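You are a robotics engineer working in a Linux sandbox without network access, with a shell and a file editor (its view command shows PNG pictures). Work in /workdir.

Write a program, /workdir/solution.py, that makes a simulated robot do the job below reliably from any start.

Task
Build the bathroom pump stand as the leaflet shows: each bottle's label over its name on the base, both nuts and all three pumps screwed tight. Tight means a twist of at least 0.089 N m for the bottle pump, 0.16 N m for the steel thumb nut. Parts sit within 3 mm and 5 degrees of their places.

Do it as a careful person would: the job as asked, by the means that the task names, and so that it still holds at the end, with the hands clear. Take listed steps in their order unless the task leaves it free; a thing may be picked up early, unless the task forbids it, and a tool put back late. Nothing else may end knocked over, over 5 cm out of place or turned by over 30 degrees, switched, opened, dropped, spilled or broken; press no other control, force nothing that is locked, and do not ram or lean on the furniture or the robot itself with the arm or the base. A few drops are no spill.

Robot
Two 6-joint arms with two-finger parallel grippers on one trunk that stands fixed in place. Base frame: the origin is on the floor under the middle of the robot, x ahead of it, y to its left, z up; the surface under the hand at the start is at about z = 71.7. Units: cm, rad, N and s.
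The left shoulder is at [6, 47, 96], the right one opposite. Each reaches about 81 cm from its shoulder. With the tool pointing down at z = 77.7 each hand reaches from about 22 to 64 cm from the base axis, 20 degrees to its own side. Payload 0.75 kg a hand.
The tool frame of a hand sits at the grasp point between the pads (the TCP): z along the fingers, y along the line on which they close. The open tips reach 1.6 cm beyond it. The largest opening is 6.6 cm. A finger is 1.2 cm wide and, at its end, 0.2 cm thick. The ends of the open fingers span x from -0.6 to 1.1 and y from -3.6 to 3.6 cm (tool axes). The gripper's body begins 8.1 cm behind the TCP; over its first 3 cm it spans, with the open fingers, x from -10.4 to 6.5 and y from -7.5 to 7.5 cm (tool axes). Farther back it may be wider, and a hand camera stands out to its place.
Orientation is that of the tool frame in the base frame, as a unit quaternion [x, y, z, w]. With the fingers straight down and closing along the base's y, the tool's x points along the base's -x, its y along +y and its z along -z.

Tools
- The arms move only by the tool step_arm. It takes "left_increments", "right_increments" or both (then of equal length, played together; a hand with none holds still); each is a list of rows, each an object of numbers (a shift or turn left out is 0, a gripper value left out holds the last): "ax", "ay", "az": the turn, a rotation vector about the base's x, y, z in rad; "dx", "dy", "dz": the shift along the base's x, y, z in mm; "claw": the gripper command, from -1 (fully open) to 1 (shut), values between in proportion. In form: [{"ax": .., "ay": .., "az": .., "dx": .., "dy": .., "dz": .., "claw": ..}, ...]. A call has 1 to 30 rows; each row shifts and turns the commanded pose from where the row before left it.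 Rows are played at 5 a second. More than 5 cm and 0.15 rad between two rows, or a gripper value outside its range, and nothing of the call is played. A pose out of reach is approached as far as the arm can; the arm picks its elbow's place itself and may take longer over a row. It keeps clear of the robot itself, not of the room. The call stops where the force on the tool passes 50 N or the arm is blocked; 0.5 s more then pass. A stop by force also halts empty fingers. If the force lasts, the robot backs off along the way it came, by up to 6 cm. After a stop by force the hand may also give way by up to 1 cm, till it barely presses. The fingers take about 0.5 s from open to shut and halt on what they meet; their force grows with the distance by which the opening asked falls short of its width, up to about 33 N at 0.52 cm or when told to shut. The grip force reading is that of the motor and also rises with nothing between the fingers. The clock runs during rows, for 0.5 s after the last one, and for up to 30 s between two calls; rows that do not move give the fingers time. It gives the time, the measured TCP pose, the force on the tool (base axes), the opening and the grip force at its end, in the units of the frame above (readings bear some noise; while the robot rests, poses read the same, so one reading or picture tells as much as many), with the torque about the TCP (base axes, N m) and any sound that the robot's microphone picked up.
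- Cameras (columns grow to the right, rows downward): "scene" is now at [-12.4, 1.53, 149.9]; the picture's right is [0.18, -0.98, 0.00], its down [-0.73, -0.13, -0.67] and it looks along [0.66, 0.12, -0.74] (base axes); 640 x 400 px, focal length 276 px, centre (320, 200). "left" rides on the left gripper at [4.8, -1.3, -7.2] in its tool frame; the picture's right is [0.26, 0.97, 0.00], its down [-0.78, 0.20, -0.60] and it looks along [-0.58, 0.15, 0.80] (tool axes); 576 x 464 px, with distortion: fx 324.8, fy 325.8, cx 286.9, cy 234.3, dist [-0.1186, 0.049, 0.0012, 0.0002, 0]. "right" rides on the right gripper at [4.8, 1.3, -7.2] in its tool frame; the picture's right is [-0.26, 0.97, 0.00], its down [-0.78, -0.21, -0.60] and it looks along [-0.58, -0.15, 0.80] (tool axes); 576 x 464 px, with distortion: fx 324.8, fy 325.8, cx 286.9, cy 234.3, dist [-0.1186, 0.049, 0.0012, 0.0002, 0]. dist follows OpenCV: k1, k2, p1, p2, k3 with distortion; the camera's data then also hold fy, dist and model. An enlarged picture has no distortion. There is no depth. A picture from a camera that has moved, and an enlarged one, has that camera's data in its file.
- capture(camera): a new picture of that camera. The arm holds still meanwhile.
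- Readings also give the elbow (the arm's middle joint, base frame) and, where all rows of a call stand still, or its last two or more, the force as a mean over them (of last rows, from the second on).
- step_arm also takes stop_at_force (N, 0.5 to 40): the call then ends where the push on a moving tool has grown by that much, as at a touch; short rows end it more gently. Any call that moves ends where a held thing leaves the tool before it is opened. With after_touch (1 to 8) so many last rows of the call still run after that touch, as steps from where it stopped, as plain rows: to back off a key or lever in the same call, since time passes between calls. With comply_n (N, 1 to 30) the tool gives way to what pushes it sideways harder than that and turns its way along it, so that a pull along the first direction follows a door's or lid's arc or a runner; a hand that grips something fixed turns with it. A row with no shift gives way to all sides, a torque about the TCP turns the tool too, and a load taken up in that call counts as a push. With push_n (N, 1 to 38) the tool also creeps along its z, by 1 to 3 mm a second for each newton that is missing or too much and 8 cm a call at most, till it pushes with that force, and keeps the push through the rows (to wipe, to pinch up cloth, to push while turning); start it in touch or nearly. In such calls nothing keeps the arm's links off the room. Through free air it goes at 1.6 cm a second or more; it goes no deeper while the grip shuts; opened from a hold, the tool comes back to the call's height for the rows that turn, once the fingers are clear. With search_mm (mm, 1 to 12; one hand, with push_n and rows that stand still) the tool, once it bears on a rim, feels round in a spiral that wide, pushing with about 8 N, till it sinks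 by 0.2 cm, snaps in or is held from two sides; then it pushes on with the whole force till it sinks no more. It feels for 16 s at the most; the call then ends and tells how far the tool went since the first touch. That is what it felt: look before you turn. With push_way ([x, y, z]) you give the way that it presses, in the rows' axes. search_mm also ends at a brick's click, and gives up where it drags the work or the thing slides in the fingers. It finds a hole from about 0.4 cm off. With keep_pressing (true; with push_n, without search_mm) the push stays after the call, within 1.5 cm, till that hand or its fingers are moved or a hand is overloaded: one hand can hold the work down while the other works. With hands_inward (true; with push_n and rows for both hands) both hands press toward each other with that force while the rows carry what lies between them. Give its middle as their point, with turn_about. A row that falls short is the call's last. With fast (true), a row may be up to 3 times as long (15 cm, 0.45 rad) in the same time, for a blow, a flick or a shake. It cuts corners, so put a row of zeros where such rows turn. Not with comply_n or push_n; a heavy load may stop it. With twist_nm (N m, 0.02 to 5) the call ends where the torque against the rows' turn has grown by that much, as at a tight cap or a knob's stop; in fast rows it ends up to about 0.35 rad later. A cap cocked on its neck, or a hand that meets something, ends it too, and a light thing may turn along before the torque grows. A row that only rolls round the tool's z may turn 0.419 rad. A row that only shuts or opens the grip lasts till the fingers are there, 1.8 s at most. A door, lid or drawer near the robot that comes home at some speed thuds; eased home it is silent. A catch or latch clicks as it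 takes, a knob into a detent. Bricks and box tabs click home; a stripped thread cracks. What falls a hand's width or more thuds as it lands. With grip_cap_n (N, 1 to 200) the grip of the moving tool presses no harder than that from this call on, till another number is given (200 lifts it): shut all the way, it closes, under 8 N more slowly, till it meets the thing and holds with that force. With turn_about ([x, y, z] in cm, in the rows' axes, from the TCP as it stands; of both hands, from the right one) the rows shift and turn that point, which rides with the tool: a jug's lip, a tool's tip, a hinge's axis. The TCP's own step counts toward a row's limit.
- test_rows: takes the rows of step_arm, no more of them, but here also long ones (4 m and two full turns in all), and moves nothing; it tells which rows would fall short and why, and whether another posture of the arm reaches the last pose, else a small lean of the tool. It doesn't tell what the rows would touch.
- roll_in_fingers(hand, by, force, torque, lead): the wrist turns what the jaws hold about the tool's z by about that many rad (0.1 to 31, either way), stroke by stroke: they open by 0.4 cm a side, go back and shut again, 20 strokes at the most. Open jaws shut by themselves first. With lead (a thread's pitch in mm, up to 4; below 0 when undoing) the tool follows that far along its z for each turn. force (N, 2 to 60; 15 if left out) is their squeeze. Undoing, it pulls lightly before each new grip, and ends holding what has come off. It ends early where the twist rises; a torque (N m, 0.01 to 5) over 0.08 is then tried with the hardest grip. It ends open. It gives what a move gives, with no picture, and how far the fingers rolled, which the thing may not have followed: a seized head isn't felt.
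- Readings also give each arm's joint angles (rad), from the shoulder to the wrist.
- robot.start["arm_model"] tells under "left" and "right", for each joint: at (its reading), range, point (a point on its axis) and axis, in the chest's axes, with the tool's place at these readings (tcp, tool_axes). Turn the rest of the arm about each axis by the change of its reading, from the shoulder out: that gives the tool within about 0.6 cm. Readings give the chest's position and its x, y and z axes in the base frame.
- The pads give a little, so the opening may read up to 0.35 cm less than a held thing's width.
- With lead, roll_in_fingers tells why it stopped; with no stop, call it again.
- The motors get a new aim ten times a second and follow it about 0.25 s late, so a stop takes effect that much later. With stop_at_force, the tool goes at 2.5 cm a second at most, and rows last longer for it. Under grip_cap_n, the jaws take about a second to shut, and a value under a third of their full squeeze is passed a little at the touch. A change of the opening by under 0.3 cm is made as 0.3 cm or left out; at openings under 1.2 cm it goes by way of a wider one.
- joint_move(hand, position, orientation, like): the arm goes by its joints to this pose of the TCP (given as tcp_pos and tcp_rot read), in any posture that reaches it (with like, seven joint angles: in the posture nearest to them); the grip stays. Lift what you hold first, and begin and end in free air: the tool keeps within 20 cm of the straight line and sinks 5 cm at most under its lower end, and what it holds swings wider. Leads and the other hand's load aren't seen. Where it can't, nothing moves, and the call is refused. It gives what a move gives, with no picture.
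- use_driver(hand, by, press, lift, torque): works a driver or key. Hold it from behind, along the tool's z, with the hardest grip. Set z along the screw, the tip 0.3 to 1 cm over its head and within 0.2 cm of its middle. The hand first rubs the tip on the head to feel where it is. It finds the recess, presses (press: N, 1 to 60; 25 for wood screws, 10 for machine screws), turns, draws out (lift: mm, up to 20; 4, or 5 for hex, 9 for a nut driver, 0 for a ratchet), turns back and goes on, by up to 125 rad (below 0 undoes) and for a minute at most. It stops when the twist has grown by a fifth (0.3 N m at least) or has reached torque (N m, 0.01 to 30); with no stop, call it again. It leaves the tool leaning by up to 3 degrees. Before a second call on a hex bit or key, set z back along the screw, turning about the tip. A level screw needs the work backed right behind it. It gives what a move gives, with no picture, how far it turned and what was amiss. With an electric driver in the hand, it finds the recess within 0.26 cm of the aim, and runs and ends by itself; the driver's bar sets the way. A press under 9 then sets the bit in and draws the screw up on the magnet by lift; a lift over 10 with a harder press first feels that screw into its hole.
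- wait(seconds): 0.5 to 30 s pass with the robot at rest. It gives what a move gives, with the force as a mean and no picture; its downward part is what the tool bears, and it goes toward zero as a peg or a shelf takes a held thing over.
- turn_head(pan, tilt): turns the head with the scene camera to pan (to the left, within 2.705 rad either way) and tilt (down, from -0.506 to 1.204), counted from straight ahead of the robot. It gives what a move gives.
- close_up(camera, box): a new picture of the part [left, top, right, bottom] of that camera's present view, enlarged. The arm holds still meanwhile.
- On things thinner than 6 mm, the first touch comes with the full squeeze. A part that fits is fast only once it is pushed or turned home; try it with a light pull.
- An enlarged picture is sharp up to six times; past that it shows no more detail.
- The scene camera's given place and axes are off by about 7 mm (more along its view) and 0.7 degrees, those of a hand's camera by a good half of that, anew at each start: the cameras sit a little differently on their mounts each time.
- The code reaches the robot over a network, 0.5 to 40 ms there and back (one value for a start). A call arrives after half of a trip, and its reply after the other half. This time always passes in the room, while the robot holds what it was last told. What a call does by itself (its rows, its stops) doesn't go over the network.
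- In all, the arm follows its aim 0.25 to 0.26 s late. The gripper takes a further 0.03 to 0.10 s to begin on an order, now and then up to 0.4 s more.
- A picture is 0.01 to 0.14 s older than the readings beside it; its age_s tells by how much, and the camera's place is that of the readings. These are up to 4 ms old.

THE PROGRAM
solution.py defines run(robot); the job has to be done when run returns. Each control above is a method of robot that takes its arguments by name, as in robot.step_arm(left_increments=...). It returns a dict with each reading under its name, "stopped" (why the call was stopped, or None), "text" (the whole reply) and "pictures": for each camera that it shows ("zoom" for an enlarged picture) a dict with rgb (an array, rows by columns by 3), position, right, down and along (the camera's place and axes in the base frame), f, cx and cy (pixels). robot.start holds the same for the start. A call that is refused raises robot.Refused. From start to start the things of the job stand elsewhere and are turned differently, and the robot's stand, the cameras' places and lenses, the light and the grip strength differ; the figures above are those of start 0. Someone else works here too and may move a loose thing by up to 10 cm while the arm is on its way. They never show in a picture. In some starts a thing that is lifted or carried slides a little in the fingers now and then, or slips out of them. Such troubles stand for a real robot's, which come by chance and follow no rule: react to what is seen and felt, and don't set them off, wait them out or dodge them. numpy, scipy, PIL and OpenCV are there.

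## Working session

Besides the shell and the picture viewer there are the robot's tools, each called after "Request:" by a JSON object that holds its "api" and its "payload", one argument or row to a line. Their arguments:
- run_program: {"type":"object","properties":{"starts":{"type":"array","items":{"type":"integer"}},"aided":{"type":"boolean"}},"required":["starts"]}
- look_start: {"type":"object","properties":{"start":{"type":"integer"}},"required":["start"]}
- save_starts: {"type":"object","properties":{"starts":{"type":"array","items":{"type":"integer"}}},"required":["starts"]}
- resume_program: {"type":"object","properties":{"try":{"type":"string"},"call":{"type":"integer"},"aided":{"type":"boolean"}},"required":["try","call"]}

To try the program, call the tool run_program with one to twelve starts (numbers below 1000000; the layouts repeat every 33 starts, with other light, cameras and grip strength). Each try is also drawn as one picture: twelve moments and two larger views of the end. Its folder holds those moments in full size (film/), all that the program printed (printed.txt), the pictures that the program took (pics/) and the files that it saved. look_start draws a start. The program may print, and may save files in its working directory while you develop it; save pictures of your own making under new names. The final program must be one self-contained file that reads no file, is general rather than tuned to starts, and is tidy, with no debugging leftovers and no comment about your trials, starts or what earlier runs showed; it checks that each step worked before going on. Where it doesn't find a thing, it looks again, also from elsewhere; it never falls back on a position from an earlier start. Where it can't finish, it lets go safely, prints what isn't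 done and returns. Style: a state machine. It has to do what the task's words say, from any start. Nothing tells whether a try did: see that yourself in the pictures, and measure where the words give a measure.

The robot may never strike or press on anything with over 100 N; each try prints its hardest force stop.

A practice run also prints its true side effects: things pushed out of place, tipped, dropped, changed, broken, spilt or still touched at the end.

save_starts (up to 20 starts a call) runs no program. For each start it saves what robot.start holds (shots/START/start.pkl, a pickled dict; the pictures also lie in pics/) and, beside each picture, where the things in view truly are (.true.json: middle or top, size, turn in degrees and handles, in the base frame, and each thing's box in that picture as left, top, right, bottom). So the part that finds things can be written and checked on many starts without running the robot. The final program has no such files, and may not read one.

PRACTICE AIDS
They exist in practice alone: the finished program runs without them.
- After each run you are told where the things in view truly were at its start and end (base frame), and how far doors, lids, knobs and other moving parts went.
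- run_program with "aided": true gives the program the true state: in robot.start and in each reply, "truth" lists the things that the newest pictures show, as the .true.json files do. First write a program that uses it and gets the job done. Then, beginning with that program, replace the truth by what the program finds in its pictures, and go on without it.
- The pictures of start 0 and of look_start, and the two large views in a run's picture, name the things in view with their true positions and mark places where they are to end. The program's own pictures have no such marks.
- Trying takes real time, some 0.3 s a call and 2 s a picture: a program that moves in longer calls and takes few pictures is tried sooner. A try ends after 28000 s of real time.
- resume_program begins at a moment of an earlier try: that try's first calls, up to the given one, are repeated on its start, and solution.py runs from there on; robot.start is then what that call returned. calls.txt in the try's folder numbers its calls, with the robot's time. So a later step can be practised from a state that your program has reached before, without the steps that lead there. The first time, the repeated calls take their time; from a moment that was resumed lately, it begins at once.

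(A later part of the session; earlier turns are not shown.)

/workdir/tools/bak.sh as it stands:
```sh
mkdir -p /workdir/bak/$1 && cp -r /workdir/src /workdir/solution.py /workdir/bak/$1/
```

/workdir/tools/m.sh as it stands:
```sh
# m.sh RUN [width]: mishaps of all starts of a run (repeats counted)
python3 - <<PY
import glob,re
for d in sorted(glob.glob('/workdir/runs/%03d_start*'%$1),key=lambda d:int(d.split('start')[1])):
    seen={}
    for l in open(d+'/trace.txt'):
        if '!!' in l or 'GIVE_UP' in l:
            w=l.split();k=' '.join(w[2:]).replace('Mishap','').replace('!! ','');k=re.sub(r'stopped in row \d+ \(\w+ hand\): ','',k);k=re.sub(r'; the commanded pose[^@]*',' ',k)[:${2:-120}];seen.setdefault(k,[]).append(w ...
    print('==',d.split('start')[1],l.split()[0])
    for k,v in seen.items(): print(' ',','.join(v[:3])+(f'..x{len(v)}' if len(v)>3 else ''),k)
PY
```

Request:
{"api": "run_program", "payload": {
  "starts": [380,382,383,384,385,386,387,388,391,392,393,394],
  "aided": true
}}

```text
start 380: the program ran to its end; ended at 1338 s after 1249 calls; force stops 0; side effects: none; picture: runs/056_start380/film.png
truly, at the start (base frame, cm): pump stand base middle [41.1, 8.7, 78.1], turned -79.0 degrees; square shampoo bottle middle [48.8, 28.4, 77.9], turned 119.0 degrees; square conditioner bottle middle [34.2, 33.6, 77.9], turned 29.0 degrees; square body wash bottle middle [48.3, 41.5, 77.9], turned 167.0 degrees; collar plate middle [54.4, 11.2, 73.0], turned -79.0 degrees; bottle pump middle [38.7, -12.7, 72.7], turned 1.0 degrees; bottle pump middle [58.4, -26.3, 73.5], turned -98.0 degrees; bottle pump middle [47.8, 3.7, 72.7], turned 163.0 degrees; steel thumb nut middle [27.9, 5.4, 71.9], turned -24.0 degrees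; steel thumb nut middle [70.2, -29.8, 71.9], turned -113.0 degrees; wooden pump holder middle [51.5, -24.7, 76.6], turned -74.0 degrees; wooden plate rest middle [54.4, 11.2, 72.0], turned -79.0 degrees; pump stand leaflet middle [69.2, 18.0, 84.5], turned -80.0 degrees
truly, at the end (base frame, cm): pump stand base middle [40.9, 8.8, 78.1], turned -80.0 degrees; square shampoo bottle middle [39.9, 14.9, 78.7], turned -82.0 degrees; square conditioner bottle middle [40.9, 8.8, 78.7], turned -82.0 degrees; square body wash bottle middle [41.9, 2.7, 78.7], turned -82.0 degrees; collar plate middle [40.9, 8.8, 83.5], turned 99.0 degrees; bottle pump middle [40.2, 8.7, 81.4], turned -79.0 degrees; bottle pump middle [41.2, 2.6, 81.4], turned -82.0 degrees; bottle pump middle [39.2, 14.8, 81.4], turned -81.0 degrees; steel thumb nut middle [39.0, 20.1, 84.4], turned -116.0 degrees; steel thumb nut middle [42.8, -2.6, 84.4], turned -65.0 degrees
calls 1249 clock 1338 cpu 173 mishaps 2 PRINT The pump stand is built.

start 382: the program ran to its end; ended at 1122 s after 1051 calls; force stops 0; side effects: none; picture: runs/056_start382/film.png
truly, at the start (base frame, cm): pump stand base middle [35.5, 21.1, 78.8], turned -104.0 degrees; square shampoo bottle middle [48.3, 23.4, 78.6], turned 103.0 degrees; square conditioner bottle middle [49.8, 37.8, 78.6], turned 98.0 degrees; square body wash bottle middle [47.5, 46.7, 78.6], turned 92.0 degrees; collar plate middle [48.8, -1.3, 73.7], turned -83.0 degrees; bottle pump middle [59.1, -25.3, 73.1], turned 79.0 degrees; bottle pump middle [26.9, -1.7, 73.1], turned 145.0 degrees; bottle pump middle [35.2, -13.9, 73.3], turned 13.0 degrees; steel thumb nut middle [32.9, -20.8, 72.6], turned 47.0 degrees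; steel thumb nut middle [28.7, -6.5, 72.6], turned -164.0 degrees; wooden plate rest middle [48.8, -1.3, 72.7], turned -83.0 degrees; wooden pump holder middle [53.2, -34.8, 83.1], turned 99.0 degrees; pump stand leaflet middle [68.5, 1.3, 85.1], turned -81.0 degrees
truly, at the end (base frame, cm): pump stand base middle [34.9, 21.3, 78.8], turned -106.0 degrees; square shampoo bottle middle [36.6, 27.3, 79.4], turned -107.0 degrees; square conditioner bottle middle [34.9, 21.3, 79.4], turned -107.0 degrees; square body wash bottle middle [33.3, 15.4, 79.4], turned -107.0 degrees; collar plate middle [35.0, 21.3, 84.2], turned -106.0 degrees; bottle pump middle [36.0, 27.5, 82.1], turned -106.0 degrees; bottle pump middle [34.3, 21.5, 82.1], turned -103.0 degrees; bottle pump middle [32.6, 15.6, 82.1], turned -106.0 degrees; steel thumb nut middle [38.1, 32.4, 85.1], turned -66.0 degrees; steel thumb nut middle [31.8, 10.3, 85.1], turned 83.0 degrees
calls 1051 clock 1122 cpu 94 mishaps 0 PRINT The pump stand is built.

start 383: the program ran to its end; ended at 1116 s after 1073 calls; force stops 0; side effects: none; picture: runs/056_start383/film.png
truly, at the start (base frame, cm): pump stand base middle [33.4, 5.7, 79.3], turned -90.0 degrees; square shampoo bottle middle [44.2, 24.2, 79.0], turned 177.0 degrees; square conditioner bottle middle [49.2, 38.8, 79.0], turned -34.0 degrees; square body wash bottle middle [31.9, 48.3, 79.0], turned -146.0 degrees; collar plate middle [48.2, 6.0, 74.2], turned -82.0 degrees; bottle pump middle [46.9, -18.0, 73.8], turned -110.0 degrees; bottle pump middle [42.3, -43.9, 73.6], turned 170.0 degrees; bottle pump middle [35.6, -35.5, 73.8], turned 30.0 degrees; steel thumb nut middle [38.0, -17.4, 73.0], turned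 -180.0 degrees; steel thumb nut middle [30.6, -38.8, 73.0], turned -167.0 degrees; wooden pump holder middle [49.0, -30.4, 77.7], turned -82.0 degrees; wooden plate rest middle [48.2, 6.0, 73.1], turned -82.0 degrees; pump stand leaflet middle [73.8, -1.5, 85.6], turned -91.0 degrees
truly, at the end (base frame, cm): pump stand base middle [33.0, 5.8, 79.3], turned -92.0 degrees; square shampoo bottle middle [33.2, 12.0, 79.8], turned -93.0 degrees; square conditioner bottle middle [33.1, 5.8, 79.8], turned -92.0 degrees; square body wash bottle middle [32.9, -0.4, 79.8], turned -93.0 degrees; collar plate middle [33.1, 5.8, 84.6], turned -92.0 degrees; bottle pump middle [32.2, -0.4, 82.6], turned -92.0 degrees; bottle pump middle [32.5, 12.0, 82.6], turned -91.0 degrees; bottle pump middle [32.4, 5.8, 82.6], turned -91.0 degrees; steel thumb nut middle [32.7, -5.7, 85.6], turned 81.0 degrees; steel thumb nut middle [33.3, 17.3, 85.6], turned 126.0 degrees
calls 1073 clock 1115 cpu 92 mishaps 0 PRINT The pump stand is built.

start 384: the program ran to its end; ended at 1220 s after 1143 calls; force stops 0; side effects: none; picture: runs/056_start384/film.png
truly, at the start (base frame, cm): pump stand base middle [40.9, 5.5, 78.3], turned 99.0 degrees; square shampoo bottle middle [31.6, 4.6, 78.1], turned -97.0 degrees; square conditioner bottle middle [36.2, 26.3, 78.1], turned -107.0 degrees; square body wash bottle middle [45.0, 34.9, 78.1], turned 56.0 degrees; collar plate middle [50.2, 8.8, 73.2], turned -76.0 degrees; bottle pump middle [66.4, -36.6, 72.8], turned 111.0 degrees; bottle pump middle [46.1, -23.7, 73.0], turned 169.0 degrees; bottle pump middle [40.9, -32.4, 72.9], turned -107.0 degrees; steel thumb nut middle [44.4, -33.0, 72.1],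 turned -74.0 degrees; steel thumb nut middle [46.1, -24.6, 72.1], turned 18.0 degrees; wooden plate rest middle [50.2, 8.8, 72.2], turned -76.0 degrees; wooden pump holder middle [60.0, -22.4, 76.8], turned -87.0 degrees; pump stand leaflet middle [73.2, 3.8, 84.6], turned -74.0 degrees
truly, at the end (base frame, cm): pump stand base middle [40.8, 5.6, 78.3], turned 98.0 degrees; square shampoo bottle middle [41.7, -0.5, 78.9], turned 97.0 degrees; square conditioner bottle middle [40.8, 5.6, 78.9], turned 97.0 degrees; square body wash bottle middle [39.9, 11.7, 78.9], turned 97.0 degrees; collar plate middle [40.8, 5.7, 83.7], turned -82.0 degrees; bottle pump middle [40.6, 11.8, 81.6], turned 96.0 degrees; bottle pump middle [41.5, 5.7, 81.6], turned 99.0 degrees; bottle pump middle [42.3, -0.4, 81.6], turned 99.0 degrees; steel thumb nut middle [42.4, -5.8, 84.6], turned -46.0 degrees; steel thumb nut middle [39.2, 17.0, 84.6], turned 106.0 degrees
calls 1143 clock 1219 cpu 162 mishaps 1 PRINT The pump stand is built.

start 385: the program ran to its end; ended at 1157 s after 1147 calls; force stops 0; side effects: none; picture: runs/056_start385/film.png
truly, at the start (base frame, cm): pump stand base middle [34.1, 3.4, 79.0], turned 85.0 degrees; square shampoo bottle middle [44.1, 38.4, 78.8], turned 13.0 degrees; square conditioner bottle middle [25.5, 20.3, 78.8], turned -109.0 degrees; square body wash bottle middle [33.6, 40.7, 78.8], turned 44.0 degrees; collar plate middle [51.7, -2.0, 73.9], turned -75.0 degrees; bottle pump middle [57.7, -18.3, 73.4], turned -64.0 degrees; bottle pump middle [51.5, -29.7, 73.6], turned 27.0 degrees; bottle pump middle [53.2, -42.9, 73.6], turned -57.0 degrees; steel thumb nut middle [45.1, -14.0, 72.8], turned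 147.0 degrees; steel thumb nut middle [37.0, -36.3, 72.8], turned 171.0 degrees; wooden pump holder middle [59.1, -31.9, 83.3], turned 105.0 degrees; wooden plate rest middle [51.7, -2.0, 72.9], turned -75.0 degrees; pump stand leaflet middle [68.4, 19.0, 85.4], turned -64.0 degrees
truly, at the end (base frame, cm): pump stand base middle [33.9, 3.4, 79.0], turned 85.0 degrees; square shampoo bottle middle [33.4, -2.8, 79.6], turned 83.0 degrees; square conditioner bottle middle [33.9, 3.4, 79.6], turned 83.0 degrees; square body wash bottle middle [34.5, 9.6, 79.6], turned 84.0 degrees; collar plate middle [34.0, 3.3, 84.4], turned -95.0 degrees; bottle pump middle [34.6, 3.2, 82.3], turned 70.0 degrees; bottle pump middle [34.1, -2.8, 82.3], turned 84.0 degrees; bottle pump middle [35.2, 9.5, 82.3], turned 86.0 degrees; steel thumb nut middle [32.9, -8.0, 85.3], turned -136.0 degrees; steel thumb nut middle [35.0, 14.9, 85.3], turned -117.0 degrees
calls 1147 clock 1156 cpu 106 mishaps 1 PRINT The pump stand is built.

start 386: the program ran to its end; ended at 1375 s after 1259 calls; force stops 0; side effects: none; picture: runs/056_start386/film.png
truly, at the start (base frame, cm): pump stand base middle [37.1, -2.3, 78.9], turned 105.0 degrees; square shampoo bottle middle [39.7, 26.6, 78.7], turned -78.0 degrees; square conditioner bottle middle [28.7, 19.7, 78.7], turned -159.0 degrees; square body wash bottle middle [47.8, 21.8, 78.7], turned 71.0 degrees; collar plate middle [53.4, 3.4, 73.8], turned -83.0 degrees; bottle pump middle [39.9, -28.2, 73.3], turned -137.0 degrees; bottle pump middle [29.7, -29.4, 73.3], turned 83.0 degrees; bottle pump middle [64.7, -41.2, 73.5], turned -26.0 degrees; steel thumb nut middle [60.3, -12.2, 72.7], turned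 -17.0 degrees; steel thumb nut middle [36.6, -34.5, 72.7], turned -102.0 degrees; wooden plate rest middle [53.4, 3.4, 72.8], turned -83.0 degrees; wooden pump holder middle [57.4, -31.6, 77.4], turned -72.0 degrees; pump stand leaflet middle [73.1, 0.9, 85.3], turned -85.0 degrees
truly, at the end (base frame, cm): pump stand base middle [37.0, -1.8, 78.9], turned 82.0 degrees; square shampoo bottle middle [36.1, -7.9, 79.5], turned 81.0 degrees; square conditioner bottle middle [37.0, -1.7, 79.5], turned 82.0 degrees; square body wash bottle middle [37.8, 4.4, 79.5], turned 81.0 degrees; collar plate middle [37.0, -1.7, 84.3], turned -98.0 degrees; bottle pump middle [37.7, -1.8, 82.2], turned 82.0 degrees; bottle pump middle [36.8, -8.0, 82.2], turned 83.0 degrees; bottle pump middle [38.5, 4.3, 82.2], turned 82.0 degrees; steel thumb nut middle [38.5, 9.6, 85.2], turned -34.0 degrees; steel thumb nut middle [35.4, -13.2, 85.2], turned -29.0 degrees
calls 1259 clock 1374 cpu 185 mishaps 1 PRINT The pump stand is built.

start 387: the program ran to its end; ended at 1050 s after 1051 calls; force stops 0; side effects: none; picture: runs/056_start387/film.png
truly, at the start (base frame, cm): pump stand base middle [35.7, 10.4, 79.9], turned -73.0 degrees; square shampoo bottle middle [55.4, 23.7, 79.7], turned 19.0 degrees; square conditioner bottle middle [33.3, 29.8, 79.7], turned 44.0 degrees; square body wash bottle middle [58.3, 42.4, 79.7], turned 40.0 degrees; collar plate middle [51.3, 1.7, 74.8], turned -107.0 degrees; bottle pump middle [33.9, -15.4, 74.5], turned 49.0 degrees; bottle pump middle [31.0, -35.7, 74.5], turned -174.0 degrees; bottle pump middle [38.5, -45.6, 74.5], turned -61.0 degrees; steel thumb nut middle [41.1, -15.7, 73.7], turned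 30.0 degrees; steel thumb nut middle [27.3, -12.0, 73.7], turned -84.0 degrees; wooden plate rest middle [51.3, 1.7, 73.8], turned -107.0 degrees; wooden pump holder middle [45.9, -34.9, 78.4], turned -91.0 degrees; pump stand leaflet middle [70.5, -2.5, 86.2], turned -99.0 degrees
truly, at the end (base frame, cm): pump stand base middle [35.6, 10.6, 79.9], turned -73.0 degrees; square shampoo bottle middle [33.7, 16.6, 80.5], turned -75.0 degrees; square conditioner bottle middle [35.6, 10.6, 80.5], turned -74.0 degrees; square body wash bottle middle [37.4, 4.7, 80.5], turned -74.0 degrees; collar plate middle [35.6, 10.7, 85.3], turned -73.0 degrees; bottle pump middle [34.9, 10.4, 83.2], turned -73.0 degrees; bottle pump middle [36.7, 4.5, 83.2], turned -74.0 degrees; bottle pump middle [33.1, 16.4, 83.2], turned -74.0 degrees; steel thumb nut middle [38.9, -0.4, 86.2], turned -69.0 degrees; steel thumb nut middle [32.2, 21.6, 86.2], turned -164.0 degrees
calls 1051 clock 1050 cpu 100 mishaps 0 PRINT The pump stand is built.

start 388: the program ran to its end; ended at 1315 s after 1226 calls; force stops 0; side effects: none; picture: runs/056_start388/film.png
truly, at the start (base frame, cm): pump stand base middle [37.8, 7.1, 78.0], turned -134.0 degrees; square shampoo bottle middle [59.0, 44.2, 77.8], turned 131.0 degrees; square conditioner bottle middle [51.2, 33.1, 77.8], turned -170.0 degrees; square body wash bottle middle [40.6, 35.9, 77.8], turned -2.0 degrees; collar plate middle [56.9, 8.8, 72.9], turned -89.0 degrees; bottle pump middle [51.2, -8.6, 72.4], turned -94.0 degrees; bottle pump middle [59.1, -41.2, 72.4], turned -21.0 degrees; steel thumb nut middle [33.3, -31.7, 71.8], turned 163.0 degrees; steel thumb nut middle [42.3, -41.3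, 71.8], turned -52.0 degrees; wooden pump holder middle [54.3, -25.6, 76.5], turned -91.0 degrees; wooden plate rest middle [56.9, 8.8, 71.9], turned -89.0 degrees
truly, at the end (base frame, cm): pump stand base middle [36.4, 4.4, 78.0], turned -141.0 degrees; square shampoo bottle middle [41.2, 8.3, 78.6], turned -143.0 degrees; square conditioner bottle middle [36.4, 4.4, 78.6], turned -143.0 degrees; square body wash bottle middle [31.5, 0.5, 78.6], turned -143.0 degrees; collar plate middle [36.3, 4.3, 83.4], turned 39.0 degrees; bottle pump middle [35.9, 4.9, 81.3], turned -139.0 degrees; bottle pump middle [31.1, 1.1, 81.3], turned -141.0 degrees; bottle pump middle [40.8, 8.8, 81.3], turned -141.0 degrees; steel thumb nut middle [27.4, -2.8, 84.3], turned -3.0 degrees; steel thumb nut middle [45.3, 11.6, 84.3], turned -132.0 degrees
calls 1226 clock 1315 cpu 130 mishaps 1 PRINT The pump stand is built.

start 391: the program ran to its end; ended at 1272 s after 1148 calls; force stops 0; side effects: none; picture: runs/056_start391/film.png
truly, at the start (base frame, cm): pump stand base middle [35.0, 12.5, 78.8], turned 82.0 degrees; square shampoo bottle middle [66.2, 32.9, 78.6], turned -9.0 degrees; square conditioner bottle middle [48.5, 34.0, 78.6], turned -180.0 degrees; square body wash bottle middle [31.1, 49.3, 78.6], turned -154.0 degrees; collar plate middle [48.7, 13.6, 73.7], turned -82.0 degrees; bottle pump middle [58.0, -34.5, 74.2], turned -149.0 degrees; bottle pump middle [44.5, -15.1, 73.4], turned -65.0 degrees; bottle pump middle [35.6, -29.0, 74.1], turned -137.0 degrees; steel thumb nut middle [34.8, -28.1, 72.6], turned -4.0 degrees; steel thumb nut middle [37.1, -43.1, 72.6], turned 134.0 degrees; wooden plate rest middle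 [48.7, 13.6, 72.7], turned -82.0 degrees; pump stand leaflet middle [70.4, 5.0, 85.1], turned -90.0 degrees; wooden pump holder middle [53.0, -27.5, 77.3], turned -79.0 degrees
truly, at the end (base frame, cm): pump stand base middle [35.0, 12.5, 78.8], turned 82.0 degrees; square shampoo bottle middle [34.1, 6.3, 79.4], turned 81.0 degrees; square conditioner bottle middle [35.0, 12.5, 79.4], turned 81.0 degrees; square body wash bottle middle [35.9, 18.6, 79.4], turned 81.0 degrees; collar plate middle [34.9, 12.4, 84.2], turned -98.0 degrees; bottle pump middle [36.5, 18.3, 82.1], turned 65.0 degrees; bottle pump middle [34.8, 6.3, 82.1], turned 83.0 degrees; bottle pump middle [35.7, 12.4, 82.1], turned 83.0 degrees; steel thumb nut middle [36.6, 23.9, 85.1], turned 69.0 degrees; steel thumb nut middle [33.4, 1.1, 85.1], turned -177.0 degrees
calls 1148 clock 1272 cpu 165 mishaps 0 PRINT The pump stand is built.

start 392: the program ran to its end; ended at 1265 s after 1180 calls; force stops 0; side effects: none; picture: runs/056_start392/film.png
truly, at the start (base frame, cm): pump stand base middle [33.2, -4.6, 78.9], turned 82.0 degrees; square shampoo bottle middle [43.5, 25.9, 78.7], turned -146.0 degrees; square conditioner bottle middle [29.1, 26.5, 78.7], turned -26.0 degrees; square body wash bottle middle [58.6, 22.5, 78.7], turned 103.0 degrees; collar plate middle [47.3, 1.8, 73.8], turned -82.0 degrees; bottle pump middle [51.1, -48.4, 73.5], turned 107.0 degrees; bottle pump middle [56.0, -19.4, 73.5], turned -108.0 degrees; bottle pump middle [26.2, -32.6, 73.5], turned 98.0 degrees; steel thumb nut middle [30.1, -38.0, 72.7], turned 66.0 degrees; steel thumb nut middle [70.8, -32.4, 72.7], turned 174.0 degrees; wooden pump holder middle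 [54.7, -32.2, 77.4], turned -87.0 degrees; wooden plate rest middle [47.3, 1.8, 72.8], turned -82.0 degrees
truly, at the end (base frame, cm): pump stand base middle [33.3, -4.7, 78.9], turned 81.0 degrees; square shampoo bottle middle [32.4, -10.8, 79.5], turned 79.0 degrees; square conditioner bottle middle [33.3, -4.7, 79.5], turned 80.0 degrees; square body wash bottle middle [34.3, 1.4, 79.5], turned 80.0 degrees; collar plate middle [33.4, -4.8, 84.3], turned -99.0 degrees; bottle pump middle [33.0, -11.0, 82.2], turned 80.0 degrees; bottle pump middle [34.0, -4.8, 82.2], turned 81.0 degrees; bottle pump middle [35.0, 1.3, 82.2], turned 81.0 degrees; steel thumb nut middle [31.5, -16.1, 85.2], turned 112.0 degrees; steel thumb nut middle [35.2, 6.6, 85.2], turned -171.0 degrees
calls 1180 clock 1264 cpu 111 mishaps 1 PRINT The pump stand is built.

start 393: the program ran to its end; ended at 2771 s after 1316 calls; force stops 0; side effects: none; picture: runs/056_start393/film.png
truly, at the start (base frame, cm): pump stand base middle [38.7, -5.1, 79.2], turned -83.0 degrees; square shampoo bottle middle [45.9, 20.4, 79.0], turned -69.0 degrees; square conditioner bottle middle [46.1, 32.9, 79.0], turned -103.0 degrees; square body wash bottle middle [30.9, 11.9, 79.0], turned 28.0 degrees; collar plate middle [49.3, -0.3, 74.1], turned -100.0 degrees; bottle pump middle [33.3, -30.8, 73.5], turned 157.0 degrees; bottle pump middle [54.2, -30.2, 73.5], turned 92.0 degrees; bottle pump middle [39.2, -46.0, 73.8], turned 10.0 degrees; steel thumb nut middle [29.6, -5.6, 73.0], turned -154.0 degrees; wooden pump holder middle [49.2, -37.4, 77.7], turned -91.0 degrees; wooden plate rest middle [49.3, -0.3, 73.1], turned -100.0 degrees
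truly, at the end (base frame, cm): pump stand base middle [38.8, -5.0, 79.2], turned -83.0 degrees; square shampoo bottle middle [38.0, 1.1, 79.8], turned -83.0 degrees; square conditioner bottle middle [38.8, -5.0, 79.8], turned -84.0 degrees; square body wash bottle middle [39.6, -11.2, 79.8], turned -84.0 degrees; collar plate middle [38.7, -5.1, 84.6], turned -82.0 degrees; bottle pump middle [38.1, -5.1, 82.5], turned -82.0 degrees; bottle pump middle [54.2, -30.2, 73.5], turned 92.0 degrees; bottle pump middle [38.9, -11.3, 82.5], turned -84.0 degrees; steel thumb nut middle [37.3, 6.4, 85.5], turned 101.0 degrees; steel thumb nut middle [40.3, -16.4, 85.5], turned 0.0 degrees
calls 1316 clock 2771 cpu 1852 mishaps 61 PRINT Not done: the pump isn't in place

start 394: the program ran to its end; ended at 1216 s after 1205 calls; force stops 0; side effects: none; picture: runs/056_start394/film.png
truly, at the start (base frame, cm): pump stand base middle [43.4, -8.5, 79.5], turned -89.0 degrees; square shampoo bottle middle [49.0, 19.0, 79.3], turned 153.0 degrees; square conditioner bottle middle [47.0, 11.1, 79.3], turned 171.0 degrees; square body wash bottle middle [31.0, 8.1, 79.3], turned -172.0 degrees; collar plate middle [54.4, -10.2, 74.4], turned -91.0 degrees; bottle pump middle [36.0, -41.1, 74.0], turned -52.0 degrees; bottle pump middle [57.1, -33.3, 74.4], turned -5.0 degrees; bottle pump middle [40.5, -27.3, 73.8], turned -115.0 degrees; steel thumb nut middle [38.9, -28.1, 73.3], turned -31.0 degrees; steel thumb nut middle [55.1, -27.3, 73.3], turned 143.0 degrees; wooden pump holder middle [50.2, -42.4, 78.0], turned -94.0 degrees; wooden plate rest middle [54.4, -10.2, 73.4], turned -91.0 degrees
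truly, at the end (base frame, cm): pump stand base middle [43.2, -8.6, 79.5], turned -89.0 degrees; square shampoo bottle middle [43.1, -2.4, 80.1], turned -91.0 degrees; square conditioner bottle middle [43.2, -8.6, 80.1], turned -90.0 degrees; square body wash bottle middle [43.2, -14.8, 80.1], turned -91.0 degrees; collar plate middle [43.1, -8.5, 84.9], turned 91.0 degrees; bottle pump middle [42.4, -2.4, 82.8], turned -89.0 degrees; bottle pump middle [42.5, -8.4, 82.8], turned -104.0 degrees; bottle pump middle [42.6, -14.8, 82.8], turned -90.0 degrees; steel thumb nut middle [43.0, 2.9, 85.8], turned -127.0 degrees; steel thumb nut middle [43.3, -20.1, 85.8], turned 43.0 degrees
calls 1205 clock 1216 cpu 110 mishaps 2 PRINT The pump stand is built.
```

```bash
cd /workdir; sh tools/bak.sh q; sh tools/m.sh 56 | grep -B1 '^ '; for r in 55 56; do python3 tools/tq.py $r | awk '{if ($NF<20 || $5!="T") print}'; done
```

```text
== 380 1249
  78,113 EXAMINE pump2 ("the pump isn't where it was thought") @ examine
--
== 384 1143
  936 GRIP pump0 ("the fingers don't get to their place") @ reach<grip
== 385 1147
  89 EXAMINE holder ("the holder isn't where it was thought") @ examine
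== 386 1259
  78 EXAMINE pump2 ("the pump isn't where it was thought") @ examine
--
== 388 1226
  1081 SEAT pump1 ("the pump doesn't go in") @ seat
--
== 392 1180
  482 GRASP nut1 ("the nut isn't where it was") @ grasp
== 393 1316
  895,903,910..x61 GRASP pump2 ('the arm finds no free way') @ _travel<travel<grasp
== 394 1205
  62 EXAMINE pump2 ("the pump isn't where it was thought") @ examine
  978 GRASP pump1 ("the pump isn't where it was") @ grasp
```

```bash
cd /workdir && ls src tools dev | head -100 && wc -l src/*.py
```

```text
dev:
a_cal.py
a_fric.py
a_fric2.py
a_fric3.py
b_1.py
b_2.py
base0.py
cache
cal0.pkl
dry.py
dry2.out
dry2.py
e1.py
e2.py
e3.py
e4.py
e5.py
f_1.py
f_2.py
f_3.py
f_4.py
f_5.py
fr_1.py
fr_2.py
fr_3.py
fr_4.py
fr_5.py
g_1.py
g_2.py
hands.pkl
jt.py
kin0.py
lib.py
m_base.py
m_base2.py
m_base3.py
m_cal.py
m_cal2.py
m_parts.py
mos.py
mosaic.py
p_1.py
p_2.py
pics.py
q_1.py
q_2.py
q_3.py
q_4.py
q_5.py
r_1.py
r_2.py
rec.py
rp.py
s_1.py
s_2.py
s_3.py
s_4.py
s_5.py
s_6.py
s_7.py
s_col.py
s_leaf.py
snap.pkl
st0.pkl
stop.py
surveys.pkl
sv.py
t1.py
t2.py
t_cal.py
trace.py
tw.py
v0.py
vis0.py
w_0.py
worlds.pkl
x0.py
x1.py
x2.py
x3.py
x4.py
x5.py
x6.py
x7.py
x8.py
y1.py
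y1a.py

src:
a_geometry.py
b_parts.py
c_view.py
d_search.py
e_arm.py
f_world.py
g_plan.py
h_eyes.py
i_job.py

   276 src/a_geometry.py
   174 src/b_parts.py
   180 src/c_view.py
   122 src/d_search.py
   367 src/e_arm.py
   263 src/f_world.py
   457 src/g_plan.py
   664 src/h_eyes.py
   578 src/i_job.py
  3081 total
```

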